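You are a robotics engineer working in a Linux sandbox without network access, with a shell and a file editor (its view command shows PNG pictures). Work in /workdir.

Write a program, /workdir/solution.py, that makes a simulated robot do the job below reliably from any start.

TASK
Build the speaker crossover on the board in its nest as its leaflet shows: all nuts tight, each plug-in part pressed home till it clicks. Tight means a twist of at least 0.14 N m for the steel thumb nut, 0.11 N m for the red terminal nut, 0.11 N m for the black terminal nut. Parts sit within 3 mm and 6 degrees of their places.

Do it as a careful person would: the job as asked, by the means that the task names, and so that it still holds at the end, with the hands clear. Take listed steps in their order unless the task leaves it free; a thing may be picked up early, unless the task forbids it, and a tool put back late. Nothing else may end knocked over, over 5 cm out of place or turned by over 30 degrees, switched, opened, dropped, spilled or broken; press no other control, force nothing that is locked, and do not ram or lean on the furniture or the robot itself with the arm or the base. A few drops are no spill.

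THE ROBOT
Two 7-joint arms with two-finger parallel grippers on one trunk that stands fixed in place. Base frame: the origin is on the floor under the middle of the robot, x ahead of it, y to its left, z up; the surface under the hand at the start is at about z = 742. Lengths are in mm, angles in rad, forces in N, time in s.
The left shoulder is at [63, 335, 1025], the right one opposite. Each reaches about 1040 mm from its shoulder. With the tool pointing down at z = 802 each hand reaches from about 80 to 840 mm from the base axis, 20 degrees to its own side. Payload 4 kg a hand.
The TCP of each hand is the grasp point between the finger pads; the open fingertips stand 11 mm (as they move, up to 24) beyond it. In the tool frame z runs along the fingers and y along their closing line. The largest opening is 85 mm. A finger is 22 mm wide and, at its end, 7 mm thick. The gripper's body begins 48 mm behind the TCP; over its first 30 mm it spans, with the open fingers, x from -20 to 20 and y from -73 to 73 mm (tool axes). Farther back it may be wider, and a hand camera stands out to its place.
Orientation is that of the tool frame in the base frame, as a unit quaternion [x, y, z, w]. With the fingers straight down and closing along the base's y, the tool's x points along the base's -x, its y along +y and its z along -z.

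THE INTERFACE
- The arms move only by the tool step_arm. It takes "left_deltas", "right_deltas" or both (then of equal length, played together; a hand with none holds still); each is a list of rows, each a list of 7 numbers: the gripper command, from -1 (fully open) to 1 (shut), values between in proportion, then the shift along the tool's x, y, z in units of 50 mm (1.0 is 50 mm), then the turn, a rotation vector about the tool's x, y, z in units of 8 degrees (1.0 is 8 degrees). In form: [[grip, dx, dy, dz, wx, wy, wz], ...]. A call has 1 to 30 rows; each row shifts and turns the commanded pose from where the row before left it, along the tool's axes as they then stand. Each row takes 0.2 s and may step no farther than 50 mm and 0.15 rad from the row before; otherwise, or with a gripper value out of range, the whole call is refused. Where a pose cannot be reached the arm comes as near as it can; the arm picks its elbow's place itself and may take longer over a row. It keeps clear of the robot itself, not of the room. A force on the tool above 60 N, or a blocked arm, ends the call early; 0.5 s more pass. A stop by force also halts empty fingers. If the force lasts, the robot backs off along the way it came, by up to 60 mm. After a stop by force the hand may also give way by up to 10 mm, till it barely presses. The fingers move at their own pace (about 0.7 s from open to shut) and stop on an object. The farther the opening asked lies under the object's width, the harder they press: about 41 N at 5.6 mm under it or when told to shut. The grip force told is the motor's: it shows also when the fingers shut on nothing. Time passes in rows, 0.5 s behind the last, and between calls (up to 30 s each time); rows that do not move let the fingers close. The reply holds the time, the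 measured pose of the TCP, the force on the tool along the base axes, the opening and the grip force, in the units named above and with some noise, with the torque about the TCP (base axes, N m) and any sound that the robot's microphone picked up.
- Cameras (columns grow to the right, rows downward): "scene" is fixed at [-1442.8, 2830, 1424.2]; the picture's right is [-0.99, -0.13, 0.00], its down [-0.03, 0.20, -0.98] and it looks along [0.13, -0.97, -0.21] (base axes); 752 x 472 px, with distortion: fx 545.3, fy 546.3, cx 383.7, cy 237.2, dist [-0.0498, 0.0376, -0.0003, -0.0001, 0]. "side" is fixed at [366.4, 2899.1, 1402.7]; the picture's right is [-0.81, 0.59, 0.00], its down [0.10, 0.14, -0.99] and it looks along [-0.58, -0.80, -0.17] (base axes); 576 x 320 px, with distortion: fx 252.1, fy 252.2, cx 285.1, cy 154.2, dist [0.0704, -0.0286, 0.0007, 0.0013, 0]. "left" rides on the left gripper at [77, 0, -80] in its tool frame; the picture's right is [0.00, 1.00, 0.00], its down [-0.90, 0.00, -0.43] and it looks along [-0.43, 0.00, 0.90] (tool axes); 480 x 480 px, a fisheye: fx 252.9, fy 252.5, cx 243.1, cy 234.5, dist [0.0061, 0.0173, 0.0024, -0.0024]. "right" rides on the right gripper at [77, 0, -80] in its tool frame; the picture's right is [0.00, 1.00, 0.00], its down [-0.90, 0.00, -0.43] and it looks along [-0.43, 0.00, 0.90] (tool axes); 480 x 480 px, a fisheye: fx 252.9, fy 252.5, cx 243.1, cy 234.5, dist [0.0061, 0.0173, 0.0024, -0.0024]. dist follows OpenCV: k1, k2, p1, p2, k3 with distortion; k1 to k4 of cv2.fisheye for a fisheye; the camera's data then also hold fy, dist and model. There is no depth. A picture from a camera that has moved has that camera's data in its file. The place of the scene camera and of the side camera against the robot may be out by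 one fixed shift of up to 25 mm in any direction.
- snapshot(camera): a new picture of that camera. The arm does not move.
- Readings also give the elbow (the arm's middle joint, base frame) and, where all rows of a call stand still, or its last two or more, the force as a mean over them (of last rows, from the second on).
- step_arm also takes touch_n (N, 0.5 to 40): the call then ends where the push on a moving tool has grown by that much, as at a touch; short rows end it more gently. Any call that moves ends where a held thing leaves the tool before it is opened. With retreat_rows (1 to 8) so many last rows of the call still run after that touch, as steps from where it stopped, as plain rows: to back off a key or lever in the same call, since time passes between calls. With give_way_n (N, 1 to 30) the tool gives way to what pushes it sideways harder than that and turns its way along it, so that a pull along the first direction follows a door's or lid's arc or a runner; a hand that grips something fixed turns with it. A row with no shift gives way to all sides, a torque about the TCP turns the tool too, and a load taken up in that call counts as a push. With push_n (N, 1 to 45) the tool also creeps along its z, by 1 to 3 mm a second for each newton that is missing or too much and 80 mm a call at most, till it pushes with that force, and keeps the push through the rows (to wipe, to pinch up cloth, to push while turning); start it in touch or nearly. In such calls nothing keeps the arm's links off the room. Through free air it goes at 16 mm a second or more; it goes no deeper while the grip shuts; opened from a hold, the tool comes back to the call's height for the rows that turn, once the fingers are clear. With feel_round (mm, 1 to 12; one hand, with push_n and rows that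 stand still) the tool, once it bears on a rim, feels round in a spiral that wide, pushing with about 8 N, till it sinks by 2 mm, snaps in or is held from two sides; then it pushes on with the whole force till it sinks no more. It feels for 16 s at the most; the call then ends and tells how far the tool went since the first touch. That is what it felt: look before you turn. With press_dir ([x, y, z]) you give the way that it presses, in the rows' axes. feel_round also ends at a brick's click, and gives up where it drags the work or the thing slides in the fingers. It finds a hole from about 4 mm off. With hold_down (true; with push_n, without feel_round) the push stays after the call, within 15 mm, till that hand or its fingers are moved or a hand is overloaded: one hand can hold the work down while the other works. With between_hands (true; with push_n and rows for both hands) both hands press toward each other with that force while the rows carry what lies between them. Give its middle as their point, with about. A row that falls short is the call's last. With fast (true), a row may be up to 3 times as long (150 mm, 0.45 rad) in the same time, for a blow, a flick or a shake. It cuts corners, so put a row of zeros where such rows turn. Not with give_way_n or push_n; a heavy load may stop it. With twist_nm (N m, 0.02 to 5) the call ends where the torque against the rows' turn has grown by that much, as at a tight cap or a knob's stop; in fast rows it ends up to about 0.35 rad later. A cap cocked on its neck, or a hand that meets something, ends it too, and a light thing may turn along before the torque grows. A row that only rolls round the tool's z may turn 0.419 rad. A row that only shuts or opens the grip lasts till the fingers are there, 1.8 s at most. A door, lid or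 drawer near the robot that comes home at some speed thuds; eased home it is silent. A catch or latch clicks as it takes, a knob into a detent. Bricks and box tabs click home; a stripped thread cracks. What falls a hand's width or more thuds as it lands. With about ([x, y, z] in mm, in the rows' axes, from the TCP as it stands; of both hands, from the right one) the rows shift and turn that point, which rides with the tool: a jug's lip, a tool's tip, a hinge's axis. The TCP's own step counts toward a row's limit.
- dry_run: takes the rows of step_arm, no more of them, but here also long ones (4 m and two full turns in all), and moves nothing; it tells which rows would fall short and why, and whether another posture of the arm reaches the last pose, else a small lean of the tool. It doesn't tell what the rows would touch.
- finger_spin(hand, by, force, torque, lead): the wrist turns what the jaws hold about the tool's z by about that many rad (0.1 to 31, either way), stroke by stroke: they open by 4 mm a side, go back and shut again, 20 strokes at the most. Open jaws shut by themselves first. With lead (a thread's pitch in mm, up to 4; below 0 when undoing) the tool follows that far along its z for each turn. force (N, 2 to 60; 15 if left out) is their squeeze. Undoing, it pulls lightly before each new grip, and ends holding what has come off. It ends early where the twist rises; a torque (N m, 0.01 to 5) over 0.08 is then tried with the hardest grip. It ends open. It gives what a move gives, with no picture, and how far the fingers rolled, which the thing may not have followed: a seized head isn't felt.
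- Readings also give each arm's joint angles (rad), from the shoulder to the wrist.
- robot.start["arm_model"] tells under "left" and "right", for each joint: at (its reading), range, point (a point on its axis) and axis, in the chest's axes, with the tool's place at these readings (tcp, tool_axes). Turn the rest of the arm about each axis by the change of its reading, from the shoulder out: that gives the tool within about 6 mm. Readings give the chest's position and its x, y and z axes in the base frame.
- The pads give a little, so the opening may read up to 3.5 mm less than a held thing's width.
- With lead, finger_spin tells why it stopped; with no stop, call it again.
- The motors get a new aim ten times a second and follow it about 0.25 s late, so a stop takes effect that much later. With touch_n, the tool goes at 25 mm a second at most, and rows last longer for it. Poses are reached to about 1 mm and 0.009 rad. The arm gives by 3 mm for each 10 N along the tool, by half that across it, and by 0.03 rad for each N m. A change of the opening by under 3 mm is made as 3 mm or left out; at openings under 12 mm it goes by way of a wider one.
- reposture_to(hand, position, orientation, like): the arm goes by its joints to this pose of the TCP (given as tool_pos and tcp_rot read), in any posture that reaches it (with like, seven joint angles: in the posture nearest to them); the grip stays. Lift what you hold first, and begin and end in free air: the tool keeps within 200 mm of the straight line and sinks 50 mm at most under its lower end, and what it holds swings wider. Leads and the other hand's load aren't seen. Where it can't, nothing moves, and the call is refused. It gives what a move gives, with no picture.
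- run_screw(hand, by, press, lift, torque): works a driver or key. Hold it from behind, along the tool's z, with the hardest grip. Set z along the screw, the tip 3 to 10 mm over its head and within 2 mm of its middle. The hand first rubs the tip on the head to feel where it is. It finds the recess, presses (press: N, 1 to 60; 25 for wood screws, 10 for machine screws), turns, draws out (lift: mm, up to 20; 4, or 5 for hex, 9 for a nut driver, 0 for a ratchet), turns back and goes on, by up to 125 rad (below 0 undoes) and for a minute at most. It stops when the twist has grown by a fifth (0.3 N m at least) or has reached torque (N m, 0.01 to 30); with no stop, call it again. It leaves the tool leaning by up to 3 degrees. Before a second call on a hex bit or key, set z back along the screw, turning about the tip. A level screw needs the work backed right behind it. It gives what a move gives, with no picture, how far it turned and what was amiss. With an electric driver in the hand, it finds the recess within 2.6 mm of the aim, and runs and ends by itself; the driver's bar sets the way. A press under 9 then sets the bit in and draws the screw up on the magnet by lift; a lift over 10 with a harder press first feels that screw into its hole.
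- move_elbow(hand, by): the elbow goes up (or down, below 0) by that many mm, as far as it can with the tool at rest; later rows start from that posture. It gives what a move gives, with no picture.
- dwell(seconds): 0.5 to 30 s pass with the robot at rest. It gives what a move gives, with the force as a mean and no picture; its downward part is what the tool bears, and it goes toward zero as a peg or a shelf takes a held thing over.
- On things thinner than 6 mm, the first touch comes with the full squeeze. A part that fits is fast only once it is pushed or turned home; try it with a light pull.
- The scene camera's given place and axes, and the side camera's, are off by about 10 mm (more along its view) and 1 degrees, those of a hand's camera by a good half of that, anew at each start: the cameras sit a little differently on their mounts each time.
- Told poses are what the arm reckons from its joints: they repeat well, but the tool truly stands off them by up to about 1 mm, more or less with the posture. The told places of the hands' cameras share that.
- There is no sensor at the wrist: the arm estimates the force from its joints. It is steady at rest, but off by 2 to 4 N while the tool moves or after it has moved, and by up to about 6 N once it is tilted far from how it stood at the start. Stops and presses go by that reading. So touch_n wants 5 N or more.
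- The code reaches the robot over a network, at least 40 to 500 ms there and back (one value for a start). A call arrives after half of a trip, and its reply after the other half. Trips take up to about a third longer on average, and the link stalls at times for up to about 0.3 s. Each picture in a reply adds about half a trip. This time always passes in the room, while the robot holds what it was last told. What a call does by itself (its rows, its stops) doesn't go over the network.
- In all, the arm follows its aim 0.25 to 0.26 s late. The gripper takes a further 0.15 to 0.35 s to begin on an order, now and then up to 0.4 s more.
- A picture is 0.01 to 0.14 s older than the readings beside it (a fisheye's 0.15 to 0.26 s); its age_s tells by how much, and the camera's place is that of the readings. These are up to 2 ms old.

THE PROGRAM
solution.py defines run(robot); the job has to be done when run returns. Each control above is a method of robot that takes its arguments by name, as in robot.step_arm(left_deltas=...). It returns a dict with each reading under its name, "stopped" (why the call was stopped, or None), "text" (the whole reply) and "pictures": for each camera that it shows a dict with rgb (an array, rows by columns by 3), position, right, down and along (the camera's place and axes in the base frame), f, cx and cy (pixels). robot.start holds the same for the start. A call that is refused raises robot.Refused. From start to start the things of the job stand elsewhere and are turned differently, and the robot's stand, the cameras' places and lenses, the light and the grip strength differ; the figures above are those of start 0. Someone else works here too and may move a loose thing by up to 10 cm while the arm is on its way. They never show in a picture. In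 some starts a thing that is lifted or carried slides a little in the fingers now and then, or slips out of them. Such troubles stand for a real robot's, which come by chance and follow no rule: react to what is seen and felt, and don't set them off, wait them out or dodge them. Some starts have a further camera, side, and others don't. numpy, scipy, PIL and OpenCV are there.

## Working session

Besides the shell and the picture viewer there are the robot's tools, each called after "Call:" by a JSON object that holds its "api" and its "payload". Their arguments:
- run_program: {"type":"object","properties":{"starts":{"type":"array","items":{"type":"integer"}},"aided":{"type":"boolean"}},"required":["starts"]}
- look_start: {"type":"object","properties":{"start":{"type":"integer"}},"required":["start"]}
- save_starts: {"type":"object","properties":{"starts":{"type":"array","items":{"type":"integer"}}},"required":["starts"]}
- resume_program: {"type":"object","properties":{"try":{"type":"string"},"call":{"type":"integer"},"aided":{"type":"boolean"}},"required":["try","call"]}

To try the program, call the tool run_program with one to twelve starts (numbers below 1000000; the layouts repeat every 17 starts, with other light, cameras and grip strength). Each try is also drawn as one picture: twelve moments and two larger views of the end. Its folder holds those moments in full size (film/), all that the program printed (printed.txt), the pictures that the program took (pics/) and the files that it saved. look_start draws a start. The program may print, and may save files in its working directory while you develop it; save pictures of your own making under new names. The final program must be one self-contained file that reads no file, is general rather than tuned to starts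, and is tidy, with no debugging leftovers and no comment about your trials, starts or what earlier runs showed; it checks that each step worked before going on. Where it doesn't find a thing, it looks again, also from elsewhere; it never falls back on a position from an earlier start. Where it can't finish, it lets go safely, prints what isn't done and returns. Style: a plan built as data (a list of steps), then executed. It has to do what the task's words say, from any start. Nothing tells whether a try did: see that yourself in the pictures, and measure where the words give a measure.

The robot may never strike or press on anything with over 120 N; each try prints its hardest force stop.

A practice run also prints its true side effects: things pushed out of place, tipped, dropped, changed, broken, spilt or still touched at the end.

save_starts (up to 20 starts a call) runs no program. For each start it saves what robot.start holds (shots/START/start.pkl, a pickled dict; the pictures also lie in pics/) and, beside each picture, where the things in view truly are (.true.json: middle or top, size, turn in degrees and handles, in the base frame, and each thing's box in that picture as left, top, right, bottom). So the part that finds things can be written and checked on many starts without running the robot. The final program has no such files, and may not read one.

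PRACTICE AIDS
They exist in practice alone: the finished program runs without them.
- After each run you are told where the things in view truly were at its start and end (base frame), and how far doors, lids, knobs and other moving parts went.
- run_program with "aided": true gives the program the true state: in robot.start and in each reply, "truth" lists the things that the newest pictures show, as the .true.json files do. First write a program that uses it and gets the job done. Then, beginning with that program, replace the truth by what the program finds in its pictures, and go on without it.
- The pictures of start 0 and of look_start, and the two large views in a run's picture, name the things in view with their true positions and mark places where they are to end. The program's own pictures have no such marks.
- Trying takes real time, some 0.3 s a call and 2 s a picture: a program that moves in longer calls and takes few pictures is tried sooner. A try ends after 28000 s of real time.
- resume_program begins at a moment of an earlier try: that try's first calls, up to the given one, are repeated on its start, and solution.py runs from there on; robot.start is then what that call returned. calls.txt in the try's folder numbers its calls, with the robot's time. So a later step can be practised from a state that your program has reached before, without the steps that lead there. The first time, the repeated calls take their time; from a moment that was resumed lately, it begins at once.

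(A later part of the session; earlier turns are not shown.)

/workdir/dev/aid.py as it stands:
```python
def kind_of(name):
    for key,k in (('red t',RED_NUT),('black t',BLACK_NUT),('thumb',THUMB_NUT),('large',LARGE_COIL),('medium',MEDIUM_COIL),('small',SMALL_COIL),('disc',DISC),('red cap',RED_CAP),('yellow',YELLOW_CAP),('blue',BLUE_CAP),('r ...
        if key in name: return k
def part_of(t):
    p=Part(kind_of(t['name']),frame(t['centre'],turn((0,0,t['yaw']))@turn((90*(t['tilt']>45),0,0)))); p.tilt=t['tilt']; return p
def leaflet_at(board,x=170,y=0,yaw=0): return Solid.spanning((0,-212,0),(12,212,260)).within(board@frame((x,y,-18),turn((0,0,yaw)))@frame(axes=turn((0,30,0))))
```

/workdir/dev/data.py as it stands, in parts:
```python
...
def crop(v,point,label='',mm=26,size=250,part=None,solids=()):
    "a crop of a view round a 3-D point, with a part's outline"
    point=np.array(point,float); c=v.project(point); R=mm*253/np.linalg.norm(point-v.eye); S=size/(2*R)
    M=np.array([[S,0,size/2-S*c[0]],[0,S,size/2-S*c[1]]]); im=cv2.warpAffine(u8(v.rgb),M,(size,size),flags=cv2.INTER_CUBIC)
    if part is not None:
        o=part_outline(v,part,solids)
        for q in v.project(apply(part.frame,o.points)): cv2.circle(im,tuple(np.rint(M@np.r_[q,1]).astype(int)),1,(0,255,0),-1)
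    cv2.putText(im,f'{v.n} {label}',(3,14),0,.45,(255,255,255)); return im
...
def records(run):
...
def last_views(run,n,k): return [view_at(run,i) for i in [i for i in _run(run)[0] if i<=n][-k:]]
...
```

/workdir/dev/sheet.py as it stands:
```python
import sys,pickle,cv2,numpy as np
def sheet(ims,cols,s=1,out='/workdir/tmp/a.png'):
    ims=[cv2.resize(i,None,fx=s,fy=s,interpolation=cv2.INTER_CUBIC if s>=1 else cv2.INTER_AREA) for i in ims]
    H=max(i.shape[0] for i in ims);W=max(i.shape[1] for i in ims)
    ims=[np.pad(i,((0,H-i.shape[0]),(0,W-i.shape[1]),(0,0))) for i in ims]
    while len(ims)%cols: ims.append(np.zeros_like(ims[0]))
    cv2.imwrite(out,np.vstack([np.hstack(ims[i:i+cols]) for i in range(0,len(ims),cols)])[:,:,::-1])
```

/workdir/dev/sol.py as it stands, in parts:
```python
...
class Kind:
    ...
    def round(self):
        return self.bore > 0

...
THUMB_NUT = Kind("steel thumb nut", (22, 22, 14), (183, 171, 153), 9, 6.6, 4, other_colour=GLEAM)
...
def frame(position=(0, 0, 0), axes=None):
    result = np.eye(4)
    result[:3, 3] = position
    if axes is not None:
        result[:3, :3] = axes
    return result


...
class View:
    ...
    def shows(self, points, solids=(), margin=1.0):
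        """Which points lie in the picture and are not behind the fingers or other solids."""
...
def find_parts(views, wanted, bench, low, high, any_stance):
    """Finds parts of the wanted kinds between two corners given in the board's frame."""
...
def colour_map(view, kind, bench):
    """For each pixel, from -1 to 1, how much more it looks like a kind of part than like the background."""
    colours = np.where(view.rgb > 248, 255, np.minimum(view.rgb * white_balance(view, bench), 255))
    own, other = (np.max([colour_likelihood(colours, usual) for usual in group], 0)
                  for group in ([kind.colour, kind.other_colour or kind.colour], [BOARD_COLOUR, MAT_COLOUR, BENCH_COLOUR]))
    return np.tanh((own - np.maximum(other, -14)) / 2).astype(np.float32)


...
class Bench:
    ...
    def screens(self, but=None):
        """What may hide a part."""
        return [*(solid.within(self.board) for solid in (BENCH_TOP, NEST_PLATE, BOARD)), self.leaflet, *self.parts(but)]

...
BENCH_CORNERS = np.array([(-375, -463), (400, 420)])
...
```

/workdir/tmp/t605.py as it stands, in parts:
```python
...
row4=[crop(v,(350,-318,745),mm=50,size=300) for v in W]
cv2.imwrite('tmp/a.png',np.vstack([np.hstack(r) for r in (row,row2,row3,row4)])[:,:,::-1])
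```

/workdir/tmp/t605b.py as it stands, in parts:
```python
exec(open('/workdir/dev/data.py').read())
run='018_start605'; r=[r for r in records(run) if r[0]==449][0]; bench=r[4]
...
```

Call:
{"api": "run_program", "payload": {"starts": [606,607,608,609,610,611,613,614,615,616,617,714], "aided": true}}

```text
start 606: the program ran to its end; ended at 4413 s after 1895 calls; force stops 0; side effects: none; picture: runs/020_start606/film.png
truly, at the start (base frame, mm): large copper coil middle [517.0, -205.0, 755.0], turned 43.0 degrees; white clamp disc middle [411.0, -77.0, 744.0], turned 63.0 degrees; medium copper coil middle [671.0, -138.0, 753.0], turned -129.0 degrees; white clamp disc middle [701.0, -420.0, 746.0], turned 82.0 degrees; small copper coil middle [340.0, -209.0, 749.0], turned 170.0 degrees; white clamp disc middle [662.0, -258.0, 746.0], turned -150.0 degrees; red terminal nut middle [420.0, -405.0, 749.0], turned 9.0 degrees; black terminal nut middle [722.0, -493.0, 751.0], turned 107.0 degrees; steel thumb nut middle [741.0, -339.0, 749.0], turned 116.0 degrees; steel thumb nut middle [544.0, -126.0, 749.0], turned -4.0 degrees; steel thumb nut middle [437.0, -190.0, 747.0], turned 59.0 degrees; red capacitor middle [474.0, -788.0, 753.0], turned -86.0 degrees; yellow capacitor middle [423.0, -617.0, 749.0], turned -123.0 degrees; blue capacitor middle [552.0, -671.0, 749.0], turned -9.0 degrees; blue capacitor middle [669.0, -731.0, 749.0], turned 93.0 degrees; white resistor middle [422.0, -530.0, 746.0], turned -82.0 degrees
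truly, at the end (base frame, mm): large copper coil middle [616.0, -351.0, 773.0], turned -37.0 degrees; white clamp disc middle [617.0, -436.0, 786.0], turned 57.0 degrees; medium copper coil middle [617.0, -436.0, 771.0], turned -126.0 degrees; white clamp disc middle [617.0, -351.0, 790.0], turned 103.0 degrees; small copper coil middle [617.0, -516.0, 769.0], turned 168.0 degrees; white clamp disc middle [617.0, -516.0, 782.0], turned -174.0 degrees; red terminal nut middle [507.0, -324.0, 781.0], turned 7.0 degrees; black terminal nut middle [507.0, -364.0, 781.0], turned 45.0 degrees; steel thumb nut middle [617.0, -436.0, 797.0], turned 151.0 degrees; steel thumb nut middle [617.0, -351.0, 801.0], turned -21.0 degrees; steel thumb nut middle [617.0, -516.0, 793.0], turned 59.0 degrees; red capacitor middle [555.0, -344.0, 775.0], turned -90.0 degrees; yellow capacitor middle [555.0, -408.0, 773.0], turned -90.0 degrees; blue capacitor middle [555.0, -528.0, 771.0], turned -90.0 degrees; blue capacitor middle [555.0, -470.0, 771.0], turned -90.0 degrees; white resistor middle [507.0, -401.0, 777.0], turned -90.0 degrees
failed []

start 607: the program ran to its end; ended at 4230 s after 1705 calls; force stops 0; side effects: none; picture: runs/020_start607/film.png
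truly, at the start (base frame, mm): large copper coil middle [345.0, -296.0, 753.0], turned 139.0 degrees; white clamp disc middle [740.0, -320.0, 746.0], turned -49.0 degrees; medium copper coil middle [443.0, -237.0, 753.0], turned 30.0 degrees; white clamp disc middle [730.0, -223.0, 746.0], turned 18.0 degrees; small copper coil middle [518.0, -307.0, 751.0], turned -77.0 degrees; white clamp disc middle [664.0, -265.0, 746.0], turned 134.0 degrees; red terminal nut middle [720.0, -390.0, 751.0], turned 14.0 degrees; black terminal nut middle [622.0, -753.0, 751.0], turned -120.0 degrees; steel thumb nut middle [420.0, -404.0, 747.0], turned 95.0 degrees; steel thumb nut middle [611.0, -226.0, 749.0], turned 18.0 degrees; steel thumb nut middle [593.0, -286.0, 749.0], turned 156.0 degrees; red capacitor middle [476.0, -849.0, 753.0], turned -26.0 degrees; yellow capacitor middle [454.0, -695.0, 751.0], turned 24.0 degrees; blue capacitor middle [607.0, -692.0, 749.0], turned 3.0 degrees; blue capacitor middle [384.0, -669.0, 747.0], turned -25.0 degrees; white resistor middle [609.0, -888.0, 746.0], turned -21.0 degrees
truly, at the end (base frame, mm): large copper coil middle [617.0, -400.0, 773.0], turned 141.0 degrees; white clamp disc middle [617.0, -484.0, 786.0], turned -64.0 degrees; medium copper coil middle [617.0, -485.0, 771.0], turned 24.0 degrees; white clamp disc middle [617.0, -399.0, 790.0], turned 13.0 degrees; small copper coil middle [617.0, -564.0, 769.0], turned -100.0 degrees; white clamp disc middle [617.0, -564.0, 782.0], turned 129.0 degrees; red terminal nut middle [506.0, -372.0, 781.0], turned 14.0 degrees; black terminal nut middle [506.0, -412.0, 781.0], turned -118.0 degrees; steel thumb nut middle [616.0, -564.0, 793.0], turned 99.0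 degrees; steel thumb nut middle [616.0, -484.0, 797.0], turned 17.0 degrees; steel thumb nut middle [616.0, -399.0, 801.0], turned 150.0 degrees; red capacitor middle [554.0, -392.0, 775.0], turned -90.0 degrees; yellow capacitor middle [554.0, -456.0, 773.0], turned -90.0 degrees; blue capacitor middle [554.0, -576.0, 771.0], turned -90.0 degrees; blue capacitor middle [554.0, -518.0, 771.0], turned -90.0 degrees; white resistor middle [506.0, -449.0, 777.0], turned -90.0 degrees
failed []

start 608: the program ran to its end; ended at 3523 s after 1449 calls; force stops 0; side effects: none; picture: runs/020_start608/film.png
truly, at the start (base frame, mm): large copper coil middle [466.0, -248.0, 753.0], turned 62.0 degrees; white clamp disc middle [770.0, -162.0, 746.0], turned 93.0 degrees; medium copper coil middle [793.0, -227.0, 753.0], turned -152.0 degrees; white clamp disc middle [737.0, -435.0, 746.0], turned -27.0 degrees; small copper coil middle [429.0, -396.0, 749.0], turned 73.0 degrees; white clamp disc middle [613.0, -263.0, 746.0], turned -75.0 degrees; red terminal nut middle [492.0, -717.0, 749.0], turned 101.0 degrees; black terminal nut middle [505.0, -833.0, 751.0], turned -107.0 degrees; steel thumb nut middle [776.0, -545.0, 749.0], turned 135.0 degrees; steel thumb nut middle [554.0, -207.0, 749.0], turned -18.0 degrees; steel thumb nut middle [696.0, -253.0, 749.0], turned 12.0 degrees; red capacitor middle [461.0, -485.0, 751.0], turned -18.0 degrees; yellow capacitor middle [568.0, -669.0, 751.0], turned 20.0 degrees; blue capacitor middle [652.0, -817.0, 749.0], turned 107.0 degrees; blue capacitor middle [504.0, -658.0, 749.0], turned -83.0 degrees; white resistor middle [639.0, -689.0, 748.0], turned -31.0 degrees
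truly, at the end (base frame, mm): large copper coil middle [667.0, -400.0, 773.0], turned 66.0 degrees; white clamp disc middle [666.0, -401.0, 790.0], turned 99.0 degrees; medium copper coil middle [667.0, -486.0, 771.0], turned -157.0 degrees; white clamp disc middle [667.0, -486.0, 786.0], turned -32.0 degrees; small copper coil middle [667.0, -566.0, 769.0], turned 5.0 degrees; white clamp disc middle [667.0, -566.0, 782.0], turned -80.0 degrees; red terminal nut middle [557.0, -374.0, 781.0], turned 119.0 degrees; black terminal nut middle [557.0, -414.0, 781.0], turned -107.0 degrees; steel thumb nut middle [667.0, -566.0, 793.0], turned 130.0 degrees; steel thumb nut middle [667.0, -401.0, 801.0], turned -28.0 degrees; steel thumb nut middle [667.0, -486.0, 797.0], turned 8.0 degrees; red capacitor middle [605.0, -394.0, 775.0], turned -90.0 degrees; yellow capacitor middle [605.0, -458.0, 773.0], turned -90.0 degrees; blue capacitor middle [605.0, -578.0, 771.0], turned -90.0 degrees; blue capacitor middle [605.0, -520.0, 771.0], turned -90.0 degrees; white resistor middle [557.0, -451.0, 777.0], turned -90.0 degrees
failed []

start 609: the program ran to its end; ended at 3519 s after 1409 calls; force stops 0; side effects: none; picture: runs/020_start609/film.png
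truly, at the start (base frame, mm): large copper coil middle [377.0, -344.0, 753.0], turned -110.0 degrees; white clamp disc middle [475.0, -229.0, 746.0], turned -126.0 degrees; medium copper coil middle [587.0, -206.0, 753.0], turned 31.0 degrees; white clamp disc middle [588.0, -141.0, 746.0], turned 136.0 degrees; small copper coil middle [832.0, -109.0, 751.0], turned -100.0 degrees; white clamp disc middle [668.0, -231.0, 746.0], turned 179.0 degrees; red terminal nut middle [614.0, -635.0, 751.0], turned -129.0 degrees; black terminal nut middle [566.0, -633.0, 751.0], turned 61.0 degrees; steel thumb nut middle [437.0, -35.0, 747.0], turned 33.0 degrees; steel thumb nut middle [739.0, -98.0, 749.0], turned -143.0 degrees; steel thumb nut middle [512.0, -134.0, 749.0], turned 73.0 degrees; red capacitor middle [377.0, -553.0, 751.0], turned 170.0 degrees; yellow capacitor middle [280.0, -609.0, 749.0], turned 139.0 degrees; blue capacitor middle [495.0, -749.0, 749.0], turned -140.0 degrees; blue capacitor middle [433.0, -526.0, 747.0], turned -176.0 degrees; white resistor middle [333.0, -710.0, 746.0], turned 106.0 degrees
truly, at the end (base frame, mm): large copper coil middle [617.0, -349.0, 773.0], turned 145.0 degrees; white clamp disc middle [617.0, -514.0, 782.0], turned -11.0 degrees; medium copper coil middle [617.0, -434.0, 771.0], turned 43.0 degrees; white clamp disc middle [617.0, -436.0, 786.0], turned 131.0 degrees; small copper coil middle [616.0, -515.0, 769.0], turned -20.0 degrees; white clamp disc middle [617.0, -350.0, 790.0], turned 174.0 degrees; red terminal nut middle [507.0, -323.0, 781.0], turned -122.0 degrees; black terminal nut middle [507.0, -363.0, 781.0], turned 160.0 degrees; steel thumb nut middle [437.0, -35.0, 747.0], turned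 33.0 degrees; steel thumb nut middle [739.0, -98.0, 749.0], turned -143.0 degrees; steel thumb nut middle [384.0, -66.0, 751.0], turned 132.0 degrees; red capacitor middle [377.0, -553.0, 751.0], turned 170.0 degrees; yellow capacitor middle [280.0, -609.0, 749.0], turned 139.0 degrees; blue capacitor middle [495.0, -749.0, 749.0], turned -140.0 degrees; blue capacitor middle [433.0, -526.0, 747.0], turned -176.0 degrees; white resistor middle [333.0, -710.0, 746.0], turned 106.0 degrees
FAILED 8 the steel thumb nut is out of reach
failed [8]

start 610: the program ran to its end; ended at 3487 s after 1404 calls; force stops 0; side effects: none; picture: runs/020_start610/film.png
truly, at the start (base frame, mm): large copper coil middle [459.0, -218.0, 755.0], turned -47.0 degrees; white clamp disc middle [430.0, -294.0, 744.0], turned 43.0 degrees; medium copper coil middle [686.0, -304.0, 753.0], turned -40.0 degrees; white clamp disc middle [447.0, -496.0, 746.0], turned -153.0 degrees; small copper coil middle [684.0, -198.0, 751.0], turned -75.0 degrees; white clamp disc middle [721.0, -367.0, 746.0], turned 13.0 degrees; red terminal nut middle [376.0, -727.0, 749.0], turned 41.0 degrees; black terminal nut middle [742.0, -461.0, 751.0], turned 10.0 degrees; steel thumb nut middle [748.0, -226.0, 749.0], turned -71.0 degrees; steel thumb nut middle [555.0, -290.0, 749.0], turned -77.0 degrees; steel thumb nut middle [737.0, -417.0, 749.0], turned 144.0 degrees; red capacitor middle [592.0, -724.0, 753.0], turned -125.0 degrees; yellow capacitor middle [498.0, -687.0, 751.0], turned 136.0 degrees; blue capacitor middle [392.0, -608.0, 747.0], turned -36.0 degrees; blue capacitor middle [569.0, -861.0, 748.0], turned -99.0 degrees; white resistor middle [738.0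, -527.0, 748.0], turned 41.0 degrees
truly, at the end (base frame, mm): large copper coil middle [617.0, -401.0, 773.0], turned -49.0 degrees; white clamp disc middle [617.0, -401.0, 790.0], turned 38.0 degrees; medium copper coil middle [618.0, -486.0, 771.0], turned -37.0 degrees; white clamp disc middle [616.0, -565.0, 782.0], turned -154.0 degrees; small copper coil middle [616.0, -566.0, 769.0], turned -70.0 degrees; white clamp disc middle [617.0, -486.0, 786.0], turned 18.0 degrees; red terminal nut middle [507.0, -374.0, 781.0], turned 38.0 degrees; black terminal nut middle [507.0, -414.0, 781.0], turned 35.0 degrees; steel thumb nut middle [617.0, -401.0, 801.0], turned -75.0 degrees; steel thumb nut middle [617.0, -486.0, 797.0], turned -77.0 degrees; steel thumb nut middle [617.0, -566.0, 793.0], turned 152.0 degrees; red capacitor middle [555.0, -394.0, 775.0], turned -90.0 degrees; yellow capacitor middle [555.0, -458.0, 773.0], turned -90.0 degrees; blue capacitor middle [555.0, -520.0, 771.0], turned -90.0 degrees; blue capacitor middle [555.0, -578.0, 771.0], turned -90.0 degrees; white resistor middle [507.0, -484.0, 777.0], turned -90.0 degrees
failed []

start 611: the program ran to its end; ended at 2726 s after 1212 calls; force stops 0; side effects: none; picture: runs/020_start611/film.png
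truly, at the start (base frame, mm): large copper coil middle [726.0, -361.0, 755.0], turned 62.0 degrees; white clamp disc middle [635.0, -241.0, 746.0], turned -30.0 degrees; medium copper coil middle [377.0, -457.0, 751.0], turned 57.0 degrees; white clamp disc middle [747.0, -133.0, 746.0], turned 115.0 degrees; small copper coil middle [548.0, -241.0, 751.0], turned -68.0 degrees; white clamp disc middle [371.0, -186.0, 744.0], turned -49.0 degrees; red terminal nut middle [521.0, -670.0, 751.0], turned -172.0 degrees; black terminal nut middle [359.0, -693.0, 749.0], turned 13.0 degrees; steel thumb nut middle [666.0, -135.0, 749.0], turned -35.0 degrees; steel thumb nut middle [675.0, -194.0, 749.0], turned 107.0 degrees; steel thumb nut middle [486.0, -213.0, 749.0], turned 51.0 degrees; red capacitor middle [412.0, -603.0, 751.0], turned 21.0 degrees; yellow capacitor middle [668.0, -668.0, 751.0], turned 71.0 degrees; blue capacitor middle [706.0, -529.0, 749.0], turned -15.0 degrees; blue capacitor middle [484.0, -725.0, 749.0], turned -65.0 degrees; white resistor middle [542.0, -609.0, 748.0], turned 12.0 degrees
truly, at the end (base frame, mm): large copper coil middle [617.0, -351.0, 773.0], turned 67.0 degrees; white clamp disc middle [617.0, -515.0, 782.0], turned -34.0 degrees; medium copper coil middle [617.0, -436.0, 771.0], turned 61.0 degrees; white clamp disc middle [617.0, -436.0, 786.0], turned 116.0 degrees; small copper coil middle [617.0, -516.0, 769.0], turned -65.0 degrees; white clamp disc middle [617.0, -351.0, 790.0], turned -55.0 degrees; red terminal nut middle [507.0, -323.0, 781.0], turned -166.0 degrees; black terminal nut middle [507.0, -363.0, 781.0], turned 12.0 degrees; steel thumb nut middle [617.0, -515.0, 793.0], turned -42.0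 degrees; steel thumb nut middle [617.0, -435.0, 797.0], turned 99.0 degrees; steel thumb nut middle [617.0, -350.0, 801.0], turned 28.0 degrees; red capacitor middle [555.0, -343.0, 775.0], turned -90.0 degrees; yellow capacitor middle [555.0, -407.0, 773.0], turned -90.0 degrees; blue capacitor middle [555.0, -527.0, 771.0], turned -90.0 degrees; blue capacitor middle [555.0, -469.0, 771.0], turned -90.0 degrees; white resistor middle [507.0, -433.0, 777.0], turned -90.0 degrees
failed []

start 613: the program ran to its end; ended at 5037 s after 2167 calls; force stops 0; side effects: none; picture: runs/020_start613/film.png
truly, at the start (base frame, mm): large copper coil middle [396.0, -102.0, 753.0], turned -78.0 degrees; white clamp disc middle [367.0, -310.0, 744.0], turned -42.0 degrees; medium copper coil middle [580.0, -197.0, 753.0], turned -134.0 degrees; white clamp disc middle [657.0, -252.0, 746.0], turned 169.0 degrees; small copper coil middle [717.0, -481.0, 751.0], turned 150.0 degrees; white clamp disc middle [646.0, -105.0, 746.0], turned -46.0 degrees; red terminal nut middle [305.0, -762.0, 749.0], turned -160.0 degrees; black terminal nut middle [704.0, -612.0, 751.0], turned 0.0 degrees; steel thumb nut middle [715.0, -109.0, 749.0], turned 140.0 degrees; steel thumb nut middle [776.0, -100.0, 749.0], turned 159.0 degrees; steel thumb nut middle [524.0, -105.0, 749.0], turned -140.0 degrees; red capacitor middle [437.0, -379.0, 752.0], turned 91.0 degrees; yellow capacitor middle [500.0, -730.0, 751.0], turned -75.0 degrees; blue capacitor middle [538.0, -631.0, 749.0], turned 99.0 degrees; blue capacitor middle [634.0, -647.0, 749.0], turned 41.0 degrees; white resistor middle [434.0, -671.0, 746.0], turned 13.0 degrees
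truly, at the end (base frame, mm): large copper coil middle [617.0, -349.0, 773.0], turned -82.0 degrees; white clamp disc middle [617.0, -515.0, 782.0], turned -48.0 degrees; medium copper coil middle [617.0, -436.0, 771.0], turned -138.0 degrees; white clamp disc middle [617.0, -350.0, 790.0], turned 173.0 degrees; small copper coil middle [617.0, -516.0, 769.0], turned 151.0 degrees; white clamp disc middle [617.0, -435.0, 786.0], turned -42.0 degrees; red terminal nut middle [507.0, -323.0, 781.0], turned -160.0 degrees; black terminal nut middle [507.0, -363.0, 781.0], turned 7.0 degrees; steel thumb nut middle [617.0, -515.0, 793.0], turned 142.0 degrees; steel thumb nut middle [617.0, -435.0, 797.0], turned 88.0 degrees; steel thumb nut middle [617.0, -350.0, 801.0], turned -64.0 degrees; red capacitor middle [555.0, -343.0, 775.0], turned -90.0 degrees; yellow capacitor middle [555.0, -407.0, 773.0], turned -90.0 degrees; blue capacitor middle [555.0, -469.0, 771.0], turned -90.0 degrees; blue capacitor middle [555.0, -527.0, 771.0], turned -90.0 degrees; white resistor middle [507.0, -433.0, 777.0], turned -90.0 degrees
failed []

start 614: the program ran to its end; ended at 5277 s after 2435 calls; force stops 0; side effects: none; picture: runs/020_start614/film.png
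truly, at the start (base frame, mm): large copper coil middle [720.0, -294.0, 755.0], turned 162.0 degrees; white clamp disc middle [478.0, -171.0, 746.0], turned -52.0 degrees; medium copper coil middle [544.0, -103.0, 753.0], turned -99.0 degrees; white clamp disc middle [666.0, -198.0, 746.0], turned 173.0 degrees; small copper coil middle [436.0, -470.0, 750.0], turned 140.0 degrees; white clamp disc middle [664.0, -91.0, 746.0], turned 86.0 degrees; red terminal nut middle [734.0, -624.0, 751.0], turned 11.0 degrees; black terminal nut middle [360.0, -455.0, 749.0], turned -14.0 degrees; steel thumb nut middle [367.0, -323.0, 747.0], turned -125.0 degrees; steel thumb nut middle [380.0, -212.0, 747.0], turned -1.0 degrees; steel thumb nut middle [622.0, -208.0, 749.0], turned 170.0 degrees; red capacitor middle [656.0, -780.0, 753.0], turned 82.0 degrees; yellow capacitor middle [542.0, -621.0, 751.0], turned -69.0 degrees; blue capacitor middle [602.0, -674.0, 749.0], turned -161.0 degrees; blue capacitor middle [352.0, -568.0, 747.0], turned -30.0 degrees; white resistor middle [496.0, -748.0, 748.0], turned -119.0 degrees
truly, at the end (base frame, mm): large copper coil middle [617.0, -349.0, 773.0], turned 159.0 degrees; white clamp disc middle [617.0, -434.0, 786.0], turned -47.0 degrees; medium copper coil middle [617.0, -434.0, 771.0], turned -94.0 degrees; white clamp disc middle [616.0, -514.0, 782.0], turned 177.0 degrees; small copper coil middle [616.0, -514.0, 769.0], turned -83.0 degrees; white clamp disc middle [616.0, -349.0, 790.0], turned 91.0 degrees; red terminal nut middle [507.0, -323.0, 781.0], turned -167.0 degrees; black terminal nut middle [507.0, -363.0, 781.0], turned -8.0 degrees; steel thumb nut middle [617.0, -515.0, 793.0], turned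 -126.0 degrees; steel thumb nut middle [617.0, -435.0, 797.0], turned -18.0 degrees; steel thumb nut middle [617.0, -350.0, 801.0], turned 151.0 degrees; red capacitor middle [555.0, -343.0, 775.0], turned -90.0 degrees; yellow capacitor middle [555.0, -407.0, 773.0], turned -90.0 degrees; blue capacitor middle [555.0, -527.0, 771.0], turned -90.0 degrees; blue capacitor middle [555.0, -469.0, 771.0], turned -90.0 degrees; white resistor middle [507.0, -400.0, 777.0], turned -90.0 degrees
failed []

start 615: the program ran to its end; ended at 4102 s after 1745 calls; force stops 0; side effects: none; picture: runs/020_start615/film.png
truly, at the start (base frame, mm): large copper coil middle [706.0, -148.0, 755.0], turned 158.0 degrees; white clamp disc middle [332.0, -120.0, 744.0], turned -88.0 degrees; medium copper coil middle [344.0, -441.0, 751.0], turned -162.0 degrees; white clamp disc middle [730.0, -332.0, 746.0], turned 15.0 degrees; small copper coil middle [416.0, -415.0, 749.0], turned 41.0 degrees; white clamp disc middle [496.0, -179.0, 746.0], turned 156.0 degrees; red terminal nut middle [457.0, -815.0, 749.0], turned -170.0 degrees; black terminal nut middle [538.0, -789.0, 751.0], turned -135.0 degrees; steel thumb nut middle [695.0, -257.0, 749.0], turned 140.0 degrees; steel thumb nut middle [729.0, -401.0, 749.0], turned 172.0 degrees; steel thumb nut middle [748.0, -462.0, 749.0], turned 160.0 degrees; red capacitor middle [361.0, -575.0, 751.0], turned -5.0 degrees; yellow capacitor middle [715.0, -695.0, 751.0], turned -53.0 degrees; blue capacitor middle [630.0, -831.0, 747.0], turned 77.0 degrees; blue capacitor middle [659.0, -619.0, 749.0], turned -47.0 degrees; white resistor middle [596.0, -681.0, 748.0], turned 1.0 degrees
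truly, at the end (base frame, mm): large copper coil middle [618.0, -349.0, 773.0], turned 162.0 degrees; white clamp disc middle [617.0, -350.0, 790.0], turned -39.0 degrees; medium copper coil middle [617.0, -435.0, 771.0], turned -167.0 degrees; white clamp disc middle [617.0, -514.0, 782.0], turned 20.0 degrees; small copper coil middle [617.0, -515.0, 769.0], turned 45.0 degrees; white clamp disc middle [616.0, -434.0, 786.0], turned 161.0 degrees; red terminal nut middle [507.0, -323.0, 781.0], turned 144.0 degrees; black terminal nut middle [507.0, -363.0, 781.0], turned 69.0 degrees; steel thumb nut middle [617.0, -515.0, 793.0], turned 153.0 degrees; steel thumb nut middle [617.0, -435.0, 797.0], turned 163.0 degrees; steel thumb nut middle [617.0, -350.0, 801.0], turned -122.0 degrees; red capacitor middle [555.0, -343.0, 775.0], turned -90.0 degrees; yellow capacitor middle [555.0, -407.0, 773.0], turned -90.0 degrees; blue capacitor middle [555.0, -469.0, 771.0], turned -90.0 degrees; blue capacitor middle [555.0, -527.0, 771.0], turned -90.0 degrees; white resistor middle [507.0, -433.0, 777.0], turned -90.0 degrees
failed []

start 616: the program ran to its end; ended at 4584 s after 2156 calls; force stops 0; side effects: none; picture: runs/020_start616/film.png
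truly, at the start (base frame, mm): large copper coil middle [400.0, -441.0, 753.0], turned -126.0 degrees; white clamp disc middle [738.0, -142.0, 746.0], turned -66.0 degrees; medium copper coil middle [267.0, -155.0, 751.0], turned 5.0 degrees; white clamp disc middle [382.0, -127.0, 744.0], turned -32.0 degrees; small copper coil middle [536.0, -208.0, 751.0], turned -27.0 degrees; white clamp disc middle [798.0, -160.0, 746.0], turned -177.0 degrees; red terminal nut middle [409.0, -236.0, 749.0], turned 107.0 degrees; black terminal nut middle [432.0, -516.0, 749.0], turned -35.0 degrees; steel thumb nut middle [710.0, -325.0, 749.0], turned 168.0 degrees; steel thumb nut middle [842.0, -171.0, 749.0], turned -122.0 degrees; steel thumb nut middle [596.0, -259.0, 749.0], turned -88.0 degrees; red capacitor middle [568.0, -602.0, 753.0], turned -176.0 degrees; yellow capacitor middle [320.0, -772.0, 749.0], turned -105.0 degrees; blue capacitor middle [611.0, -653.0, 749.0], turned -7.0 degrees; blue capacitor middle [711.0, -590.0, 749.0], turned -39.0 degrees; white resistor middle [472.0, -814.0, 746.0], turned 95.0 degrees
truly, at the end (base frame, mm): large copper coil middle [617.0, -350.0, 773.0], turned -128.0 degrees; white clamp disc middle [617.0, -434.0, 786.0], turned -11.0 degrees; medium copper coil middle [617.0, -435.0, 771.0], turned -24.0 degrees; white clamp disc middle [617.0, -350.0, 790.0], turned -35.0 degrees; small copper coil middle [617.0, -515.0, 769.0], turned -24.0 degrees; white clamp disc middle [617.0, -515.0, 782.0], turned -178.0 degrees; red terminal nut middle [507.0, -322.0, 781.0], turned 106.0 degrees; black terminal nut middle [507.0, -362.0, 781.0], turned -31.0 degrees; steel thumb nut middle [617.0, -515.0, 793.0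], turned 162.0 degrees; steel thumb nut middle [617.0, -350.0, 801.0], turned -126.0 degrees; steel thumb nut middle [617.0, -435.0, 797.0], turned -103.0 degrees; red capacitor middle [555.0, -343.0, 775.0], turned -90.0 degrees; yellow capacitor middle [555.0, -407.0, 773.0], turned -90.0 degrees; blue capacitor middle [555.0, -469.0, 771.0], turned -90.0 degrees; blue capacitor middle [555.0, -527.0, 771.0], turned -90.0 degrees; white resistor middle [507.0, -399.0, 777.0], turned -90.0 degrees
failed []

start 617: the program ran to its end; ended at 4300 s after 1994 calls; force stops 0; side effects: none; picture: runs/020_start617/film.png
truly, at the start (base frame, mm): large copper coil middle [298.0, -371.0, 753.0], turned -97.0 degrees; white clamp disc middle [863.0, -238.0, 746.0], turned -36.0 degrees; medium copper coil middle [421.0, -456.0, 751.0], turned 38.0 degrees; white clamp disc middle [741.0, -315.0, 746.0], turned 106.0 degrees; small copper coil middle [711.0, -382.0, 751.0], turned 162.0 degrees; white clamp disc middle [591.0, -168.0, 746.0], turned -158.0 degrees; red terminal nut middle [436.0, -710.0, 749.0], turned -108.0 degrees; black terminal nut middle [513.0, -814.0, 751.0], turned -87.0 degrees; steel thumb nut middle [426.0, -223.0, 747.0], turned -123.0 degrees; steel thumb nut middle [681.0, -266.0, 749.0], turned -153.0 degrees; steel thumb nut middle [779.0, -224.0, 749.0], turned 14.0 degrees; red capacitor middle [350.0, -471.0, 751.0], turned 95.0 degrees; yellow capacitor middle [356.0, -641.0, 749.0], turned 22.0 degrees; blue capacitor middle [708.0, -538.0, 749.0], turned 127.0 degrees; blue capacitor middle [589.0, -809.0, 749.0], turned 134.0 degrees; white resistor middle [597.0, -706.0, 748.0], turned -52.0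 degrees
truly, at the end (base frame, mm): large copper coil middle [617.0, -400.0, 773.0], turned -102.0 degrees; white clamp disc middle [617.0, -399.0, 790.0], turned -38.0 degrees; medium copper coil middle [617.0, -484.0, 771.0], turned 135.0 degrees; white clamp disc middle [617.0, -484.0, 786.0], turned 111.0 degrees; small copper coil middle [618.0, -565.0, 769.0], turned -105.0 degrees; white clamp disc middle [617.0, -564.0, 782.0], turned -153.0 degrees; red terminal nut middle [507.0, -373.0, 781.0], turned -110.0 degrees; black terminal nut middle [507.0, -413.0, 781.0], turned -87.0 degrees; steel thumb nut middle [617.0, -485.0, 797.0], turned -127.0 degrees; steel thumb nut middle [617.0, -565.0, 793.0], turned -156.0 degrees; steel thumb nut middle [617.0, -400.0, 801.0], turned -174.0 degrees; red capacitor middle [555.0, -393.0, 775.0], turned -90.0 degrees; yellow capacitor middle [555.0, -457.0, 773.0], turned -90.0 degrees; blue capacitor middle [555.0, -519.0, 771.0], turned -90.0 degrees; blue capacitor middle [555.0, -577.0, 771.0], turned -90.0 degrees; white resistor middle [507.0, -483.0, 777.0], turned -90.0 degrees
failed []

start 714: the program ran to its end; ended at 3247 s after 1348 calls; force stops 0; side effects: none; picture: runs/020_start714/film.png
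truly, at the start (base frame, mm): large copper coil middle [528.0, -178.0, 755.0], turned -149.0 degrees; white clamp disc middle [746.0, -265.0, 746.0], turned 53.0 degrees; medium copper coil middle [373.0, -458.0, 751.0], turned -56.0 degrees; white clamp disc middle [589.0, -258.0, 746.0], turned -65.0 degrees; small copper coil middle [718.0, -324.0, 751.0], turned -131.0 degrees; white clamp disc middle [648.0, -134.0, 746.0], turned 146.0 degrees; red terminal nut middle [405.0, -826.0, 749.0], turned -164.0 degrees; black terminal nut middle [438.0, -474.0, 749.0], turned 111.0 degrees; steel thumb nut middle [707.0, -484.0, 749.0], turned -105.0 degrees; steel thumb nut middle [338.0, -203.0, 747.0], turned 85.0 degrees; steel thumb nut middle [644.0, -211.0, 749.0], turned -107.0 degrees; red capacitor middle [492.0, -769.0, 753.0], turned 136.0 degrees; yellow capacitor middle [370.0, -763.0, 749.0], turned -121.0 degrees; blue capacitor middle [713.0, -568.0, 749.0], turned 95.0 degrees; blue capacitor middle [641.0, -690.0, 749.0], turned -133.0 degrees; white resistor middle [425.0, -293.0, 746.0], turned -168.0 degrees
truly, at the end (base frame, mm): large copper coil middle [618.0, -350.0, 773.0], turned -145.0 degrees; white clamp disc middle [617.0, -516.0, 782.0], turned 48.0 degrees; medium copper coil middle [617.0, -436.0, 771.0], turned -51.0 degrees; white clamp disc middle [617.0, -351.0, 790.0], turned -101.0 degrees; small copper coil middle [616.0, -516.0, 769.0], turned -107.0 degrees; white clamp disc middle [617.0, -436.0, 786.0], turned 142.0 degrees; red terminal nut middle [507.0, -324.0, 781.0], turned 144.0 degrees; black terminal nut middle [507.0, -364.0, 781.0], turned 115.0 degrees; steel thumb nut middle [617.0, -436.0, 797.0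], turned -118.0 degrees; steel thumb nut middle [617.0, -516.0, 793.0], turned 70.0 degrees; steel thumb nut middle [617.0, -351.0, 801.0], turned -102.0 degrees; red capacitor middle [555.0, -344.0, 775.0], turned -90.0 degrees; yellow capacitor middle [555.0, -408.0, 773.0], turned -90.0 degrees; blue capacitor middle [555.0, -528.0, 771.0], turned -90.0 degrees; blue capacitor middle [555.0, -470.0, 771.0], turned -90.0 degrees; white resistor middle [507.0, -434.0, 777.0], turned -90.0 degrees
failed []
```

```bash
cd /workdir; cp tmp/solution_017.py solution.py; cat dev/events.sh; grep -h "TROUBLE" runs/020_*/trace.txt | sed 's/the .* \(slipped\|is \|has \|does\)/X \1/' | sort | uniq -c | sort -k1nr; grep -c DROP runs/020_*/trace.txt | tr '\n' ' '; grep -n "STEP 8\|move <\|inspected\|search \|TROUBLE\|DROP\|lost" runs/020_start609/trace.txt | tail -42 | cut -c1-230
```

```text
#!/bin/bash
for d in /workdir/runs/$1_start*; do echo "== ${d##*start}"; grep -E "DROP|TROUBLE|MISSED|lost|refused|leant|crack|high way|inspected|AT HOME|FAILED|STEP" $d/trace.txt | python3 -c "
import sys,re
out=[];cur=''
for l in sys.stdin:
    l=l.strip()
    if l.startswith('STEP'):
        if cur and '|' in cur: out.append(cur)
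        cur=l[5:]
    elif l.startswith('inspected'): cur+='|i'+re.search(r'> ([-\d.]+) ',l).group(1)
    elif l.startswith('DROP'): cur+='|D'+l.split()[1][0]
    elif l.startswith('TROUBLE'): cur+='|T:'+' '.join(l.split('(')[0].split()[-2:])
    else: cur+='|'+l[:7]
if '|' in cur: out.append(cur)
for o in out:
    o=re.sub(r'\|(D.\|)?T:slipped out\|i(0\.[5-9]|1\.)\d*(\|AT HOME)?','',o)
    if '|' in o: print('  ',o[:200])
"; done
     97    TROUBLE X slipped out
      8    TROUBLE X is out of reach
      4    TROUBLE X has slid in the fingers
      4    TROUBLE X is not to be found
      1    TROUBLE X does not go on
      1    TROUBLE X is now the measured one)
      1    TROUBLE something is in the way of the white resistor
      1    TROUBLE the arm did not get there (stopped in row 4 (right hand): the force on the tool changed by as much as was asked; the commanded pose now lies on the row's line, as far along as the tool got)
runs/020_start606/trace.txt:11 runs/020_start607/trace.txt:3 runs/020_start608/trace.txt:4 runs/020_start609/trace.txt:7 runs/020_start610/trace.txt:6 runs/020_start611/trace.txt:3 runs/020_start613/trace.txt:11 runs/020_start614/trace.txt:11 runs/020_start615/trace.txt:7 runs/020_start616/trace.txt:10 runs/020_start617/trace.txt:10 runs/020_start714/trace.txt:4 1152:   inspected steel thumb nut [ 440.64 -889.87  751.71] <steel thumb nut [ 449.8 -896.3  747.7] top=[ 0.01  0.63 -0.78] x=175 []> 0.5 [0.44 0.69 0.71] ERR [  65.8 -830.3   -3.3] tilt 90
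1153:   TROUBLE the steel thumb nut is not to be found
1196:   search steel thumb nut 0 [ 684.63 -894.3   747.71] [0.25 0.24 0.17] [-375 -463  400  420]
1215:   inspected steel thumb nut [ 684.63 -894.3   747.71] <steel thumb nut [ 674.  -906.9  738.8] top=[ 0.    0.63 -0.77] x=-171 []> 0.28 [ 0.45 -0.62  0.83] ERR [ -65.  -808.9  -10.2] tilt 0
1216:   search steel thumb nut 0 [ 712.63 -894.35  751.71] [0.25 0.24 0.17] [-375 -463  400  420]
1232:   inspected steel thumb nut [ 712.63 -894.35  751.71] <steel thumb nut [ 719.1 -882.   759.6] top=[ 0.    0.65 -0.76] x=-171 []> 0.36 [ 0.56 -0.98  0.  ] ERR [ -19.9 -784.    10.6] tilt 0
1233:   search steel thumb nut 0 [ 529.47 -426.03  819.71] [0.25 0.24 0.17] [-375 -463  400  420]
1250:   inspected steel thumb nut [ 529.47 -426.03  819.71] <steel thumb nut [ 517.1 -433.1  805.6] top=[ 0.82 -0.01 -0.58] x=88 []> -1.13 [ 0.32 -0.89 25.47] ERR [ 133.1 -367.1   54.6] tilt 90
1279:   search steel thumb nut 0 [ 636.64 -890.22  751.71] [0.22 0.17] [-375 -463  400  420]
1296:   inspected steel thumb nut [ 636.64 -890.22  751.71] <steel thumb nut [ 639.6 -903.5  741.4] top=[-0.02  0.62 -0.78] x=-173 []> 0.27 [ 0.47 -0.69  1.18] ERR [ -99.4 -805.5   -7.6] tilt 0
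1297:   search steel thumb nut 0 [ 440.64 -889.87  751.71] [0.22 0.17] [-375 -463  400  420]
1315:   inspected steel thumb nut [ 440.64 -889.87  751.71] <steel thumb nut [ 449.4 -896.   748.5] top=[ 0.02  0.6  -0.8 ] x=175 []> 0.42 [0.33 0.68 0.23] ERR [  65.4 -830.    -2.5] tilt 90
1316:   TROUBLE the steel thumb nut is not to be found
1359:   search steel thumb nut 0 [582.07 -90.12 759.71] [0.24 0.24 0.18 0.17] [-375 -463  400  420]
1376:   inspected steel thumb nut [582.07 -90.12 759.71] <steel thumb nut [571.3 -77.9 752.7] top=[-0.05  0.73  0.68] x=-179 []> 0.22 [0.19 0.18 0.  ] ERR [134.3 -42.9   5.7] tilt 0
1377:   search steel thumb nut 0 [ 688.63 -894.31  751.71] [0.24 0.24 0.18 0.17] [-375 -463  400  420]
1395:   inspected steel thumb nut [ 688.63 -894.31  751.71] <steel thumb nut [ 693.2 -907.   738.6] top=[-0.01  0.64 -0.77] x=-172 []> 0.28 [ 0.45 -0.62  0.84] ERR [ -45.8 -809.   -10.4] tilt 0
1396:   search steel thumb nut 0 [ 720.64 -890.37  751.71] [0.24 0.24 0.18 0.17] [-375 -463  400  420]
1411:   inspected steel thumb nut [ 720.64 -890.37  751.71] <steel thumb nut [ 732.7 -877.6  763.1] top=[-0.01  0.63 -0.78] x=-171 []> 0.27 [ 0.51 -0.42  3.23] ERR [  -6.3 -779.6   14.1] tilt 0
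1441:   search steel thumb nut 0 [ 741.66 -318.4   747.71] [0.24 0.21 0.19 0.15] [-375 -463  400  420]
1458:   inspected steel thumb nut [ 741.66 -318.4   747.71] <steel thumb nut [ 741.1 -305.6  755.8] top=[-0.76 -0.02 -0.65] x=-82 []> 0.41 [0.47 0.22 2.09] ERR [   2.1 -207.6    6.8] tilt 0
1459:   search steel thumb nut 0 [ 745.51 -406.41  755.71] [0.24 0.21 0.19 0.15] [-375 -463  400  420]
1480:   inspected steel thumb nut [ 745.51 -406.41  755.71] <steel thumb nut [ 732.8 -396.5  750. ] top=[0.63 0.03 0.77] x=89 []> 0.13 [ 0.27 -0.15  2.1 ] ERR [  -6.2 -298.5    1. ] tilt 0
1481:   search steel thumb nut 0 [ 640.64 -890.23  751.71] [0.24 0.21 0.19 0.15] [-375 -463  400  420]
1498:   inspected steel thumb nut [ 640.64 -890.23  751.71] <steel thumb nut [ 654.6 -902.5  742.4] top=[ 0.    0.63 -0.77] x=-172 []> 0.27 [ 0.45 -0.69  0.8 ] ERR [ -84.4 -804.5   -6.6] tilt 0
1499:   TROUBLE the steel thumb nut is not to be found
1542:   search steel thumb nut 0 [ 572.63 -894.1   751.71] [0.27 0.17 0.16 0.15] [-375 -463  400  420]
1561:   inspected steel thumb nut [ 572.63 -894.1   751.71] <steel thumb nut [ 560.  -908.   737.5] top=[-0.01  0.64 -0.77] x=-167 []> 0.25 [ 0.45 -0.75  1.04] ERR [-179.  -810.   -11.5] tilt 0
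1562:   search steel thumb nut 0 [ 529.47 -426.03  819.71] [0.27 0.17 0.16 0.15] [-375 -463  400  420]
1579:   inspected steel thumb nut [ 529.47 -426.03  819.71] <steel thumb nut [ 520.3 -434.5  804.8] top=[ 0.86 -0.01  0.51] x=88 []> -1.15 [ 0.39 -0.86 27.44] ERR [ 136.3 -368.5   53.8] tilt 90
1580:   search steel thumb nut 0 [ 692.63 -894.32  751.71] [0.27 0.17 0.16 0.15] [-375 -463  400  420]
1597:   inspected steel thumb nut [ 692.63 -894.32  751.71] <steel thumb nut [ 699.9 -910.8  735.3] top=[ 0.01  0.65 -0.76] x=-173 []> 0.35 [ 0.45 -0.5   0.  ] ERR [ -39.1 -812.8  -13.7] tilt 0
1627:   search steel thumb nut 0 [ 440.64 -889.87  751.71] [0.22 0.18 0.16] [-375 -463  400  420]
1644:   inspected steel thumb nut [ 440.64 -889.87  751.71] <steel thumb nut [ 453.4 -886.3  755.4] top=[ 0.01  0.64 -0.77] x=173 []> 0.56 [0.46 0.59 0.  ] ERR [  69.4 -820.3    4.4] tilt 90
1645:   TROUBLE the steel thumb nut is out of reach
1647:   TROUBLE the steel thumb nut is out of reach
1648:   TROUBLE the steel thumb nut is out of reach
1649:   TROUBLE the steel thumb nut is out of reach
1650:   TROUBLE the steel thumb nut is out of reach
1651:   TROUBLE the steel thumb nut is out of reach
1652:   TROUBLE the steel thumb nut is out of reach
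1653:   TROUBLE the steel thumb nut is out of reach
```

```bash
cd /workdir && export OMP_NUM_THREADS=1 OPENBLAS_NUM_THREADS=1; grep -n "STEP 8\|move <\|search \|TROUBLE\|DROP\|lost" runs/020_start609/trace.txt | sed -n '/STEP 8/,$p' | head -24 | cut -c1-200; dev/events.sh 020; cat > tmp/t609.py <<'E'
exec(open('/workdir/dev/data.py').read())
run='020_start609'; R=[r for r in records(run) if r[1]=='search' and r[2] is THUMB_NUT and r[3][-1][0]==-375]
P=np.array([384,-66,751.]); rows=[]
import copy
seen=[]
for r in R:
    n,bench=r[0],r[4]
    V=last_views(run,n,9)
    if min(v.eye[2] for v in V)<950 or len(rows)>3: continue
    print(n,[v.n for v in V])
    near=sorted([v for v in V if v.shows(P[None],bench.screens())[0]],key=lambda v:np.linalg.norm(v.eye-P))[:4]
    print([np.linalg.norm(v.eye-P).round() for v in near])
    def cm(v):
        w=copy.copy(v); w.rgb=np.repeat((colour_map(v,THUMB_NUT,bench)[...,None]+1)*127,3,2); return w
    near=(near*4)[:4]
    rows+=[np.hstack([crop(v,P,mm=45,size=300) for v in near]),np.hstack([crop(cm(v),P,mm=45,size=300) for v in near])]
    F=find_parts(V,[THUMB_NUT],bench,*BENCH_CORNERS,any_stance=True)
    print([(round(m,2),p) for m,p in sol.find_parts.candidates if np.linalg.norm(p.frame[:3,3]-P)<30], sorted([round(m,2) for m,p in sol.find_parts.candidates])[-4:])
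cv2.imwrite('tmp/a.png',np.vstack(rows)[:,:,::-1])
E
python3 tmp/t609.py
```

```text
948:   STEP 8 steel thumb nut
950:   move <steel thumb nut [ 510.1 -135.   749.7] top=[0. 0. 1.] x=-0 [1.35 0.75 0.88 2.16]> 22 [ 0.41  0.62  0.    1.62 -0.    0.91 -0.32] None
968:   DROP carry steel thumb nut [ 588.05 -295.4   826.79]
971:   TROUBLE the steel thumb nut slipped out
1014:   search steel thumb nut 0 [ 684.63 -894.3   751.71] [0.27 0.23 0.17] [-375 -463  400  420]
1033:   search steel thumb nut 0 [ 720.64 -890.37  751.71] [0.27 0.23 0.17] [-375 -463  400  420]
1049:   search steel thumb nut 0 [ 529.46 -430.03  815.71] [0.27 0.23 0.17] [-375 -463  400  420]
1095:   search steel thumb nut 0 [ 745.51 -402.41  751.71] [0.22 0.22 0.17 0.17] [-375 -463  400  420]
1116:   search steel thumb nut 0 [ 636.64 -890.22  751.71] [0.22 0.22 0.17 0.17] [-375 -463  400  420]
1134:   search steel thumb nut 0 [ 440.64 -889.87  751.71] [0.22 0.22 0.17 0.17] [-375 -463  400  420]
1153:   TROUBLE the steel thumb nut is not to be found
1196:   search steel thumb nut 0 [ 684.63 -894.3   747.71] [0.25 0.24 0.17] [-375 -463  400  420]
1216:   search steel thumb nut 0 [ 712.63 -894.35  751.71] [0.25 0.24 0.17] [-375 -463  400  420]
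1233:   search steel thumb nut 0 [ 529.47 -426.03  819.71] [0.25 0.24 0.17] [-375 -463  400  420]
1279:   search steel thumb nut 0 [ 636.64 -890.22  751.71] [0.22 0.17] [-375 -463  400  420]
1297:   search steel thumb nut 0 [ 440.64 -889.87  751.71] [0.22 0.17] [-375 -463  400  420]
1316:   TROUBLE the steel thumb nut is not to be found
1359:   search steel thumb nut 0 [582.07 -90.12 759.71] [0.24 0.24 0.18 0.17] [-375 -463  400  420]
1377:   search steel thumb nut 0 [ 688.63 -894.31  751.71] [0.24 0.24 0.18 0.17] [-375 -463  400  420]
1396:   search steel thumb nut 0 [ 720.64 -890.37  751.71] [0.24 0.24 0.18 0.17] [-375 -463  400  420]
1441:   search steel thumb nut 0 [ 741.66 -318.4   747.71] [0.24 0.21 0.19 0.15] [-375 -463  400  420]
1459:   search steel thumb nut 0 [ 745.51 -406.41  755.71] [0.24 0.21 0.19 0.15] [-375 -463  400  420]
1481:   search steel thumb nut 0 [ 640.64 -890.23  751.71] [0.24 0.21 0.19 0.15] [-375 -463  400  420]
1499:   TROUBLE the steel thumb nut is not to be found
== 606
   0 black terminal nut|high wa
   15 orange HIGH plug|high wa
== 607
   4 small coil|MISSED 
== 608
== 609
   7 clamp disc|lost|i0.67
   8 steel thumb nut|Dc|T:slipped out|i0.28|i0.36|i-1.1|i0.26|i0.27|i0.5|T:be found|i0.28|i0.36|i-1.13|i0.27|i0.42|T:be found|i0.22|i0.28|i0.27|i0.41|i0.13|i0.27|T:be found|i0.25|i-1.15|i0.35|i0.56|T:of 
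== 610
   8 steel thumb nut|Dl|T:slipped out|i0.25|i0.34|i0.89|AT HOME
   18 white resistor|Dl|T:get there|T:white resistor
== 611
== 613
   9 steel thumb nut|lost|i0.72
   16 green LOW plug|T:the fingers|Dc|T:slipped out|i0.2|i0.88
== 614
   1 red terminal nut|lost|i0.87|Dc|T:slipped out|i0.34|i0.2|i0.3|i0.36|T:be found|i0.36|i0.36|i0.78
   4 small coil|lost|i0.74
   10 steel thumb nut|lost|i0.84
   13 yellow capacitor|lost|i0.92
   14 red capacitor|Dc|T:slipped out|i-0.02|i0.81
== 615
   0 black terminal nut|high wa|high wa
   1 red terminal nut|lost|i0.94|high wa
   8 steel thumb nut|lost|i0.84
   12 blue capacitor|high wa
== 616
   3 medium coil|lost|i0.94
   11 blue capacitor|T:the fingers
   12 blue capacitor|high wa|MISSED 
   16 green LOW plug|MISSED 
   17 pink fuse|MISSED 
   18 white resistor|MISSED 
   19 white resistor|MISSED |MISSED |T:go on
== 617
   3 medium coil|MISSED |MISSED 
   4 small coil|T:slipped out|T:get there|i0.97
   11 blue capacitor|T:the fingers|Dc|T:slipped out|i-0.03|i0.88
   14 red capacitor|T:the fingers
== 714
   16 green LOW plug|high wa
   17 pink fuse|high wa
819 [795, 798, 801, 804, 807, 810, 813, 816, 819]
[np.float64(294.0), np.float64(331.0), np.float64(498.0)]
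[] [np.float64(0.45), np.float64(0.47), np.float64(0.48), np.float64(0.5)]
894 [870, 873, 876, 879, 882, 885, 888, 891, 894]
[np.float64(295.0), np.float64(331.0), np.float64(450.0)]
[] [np.float64(-0.21), np.float64(-0.13), np.float64(-0.06), np.float64(0.39)]
```

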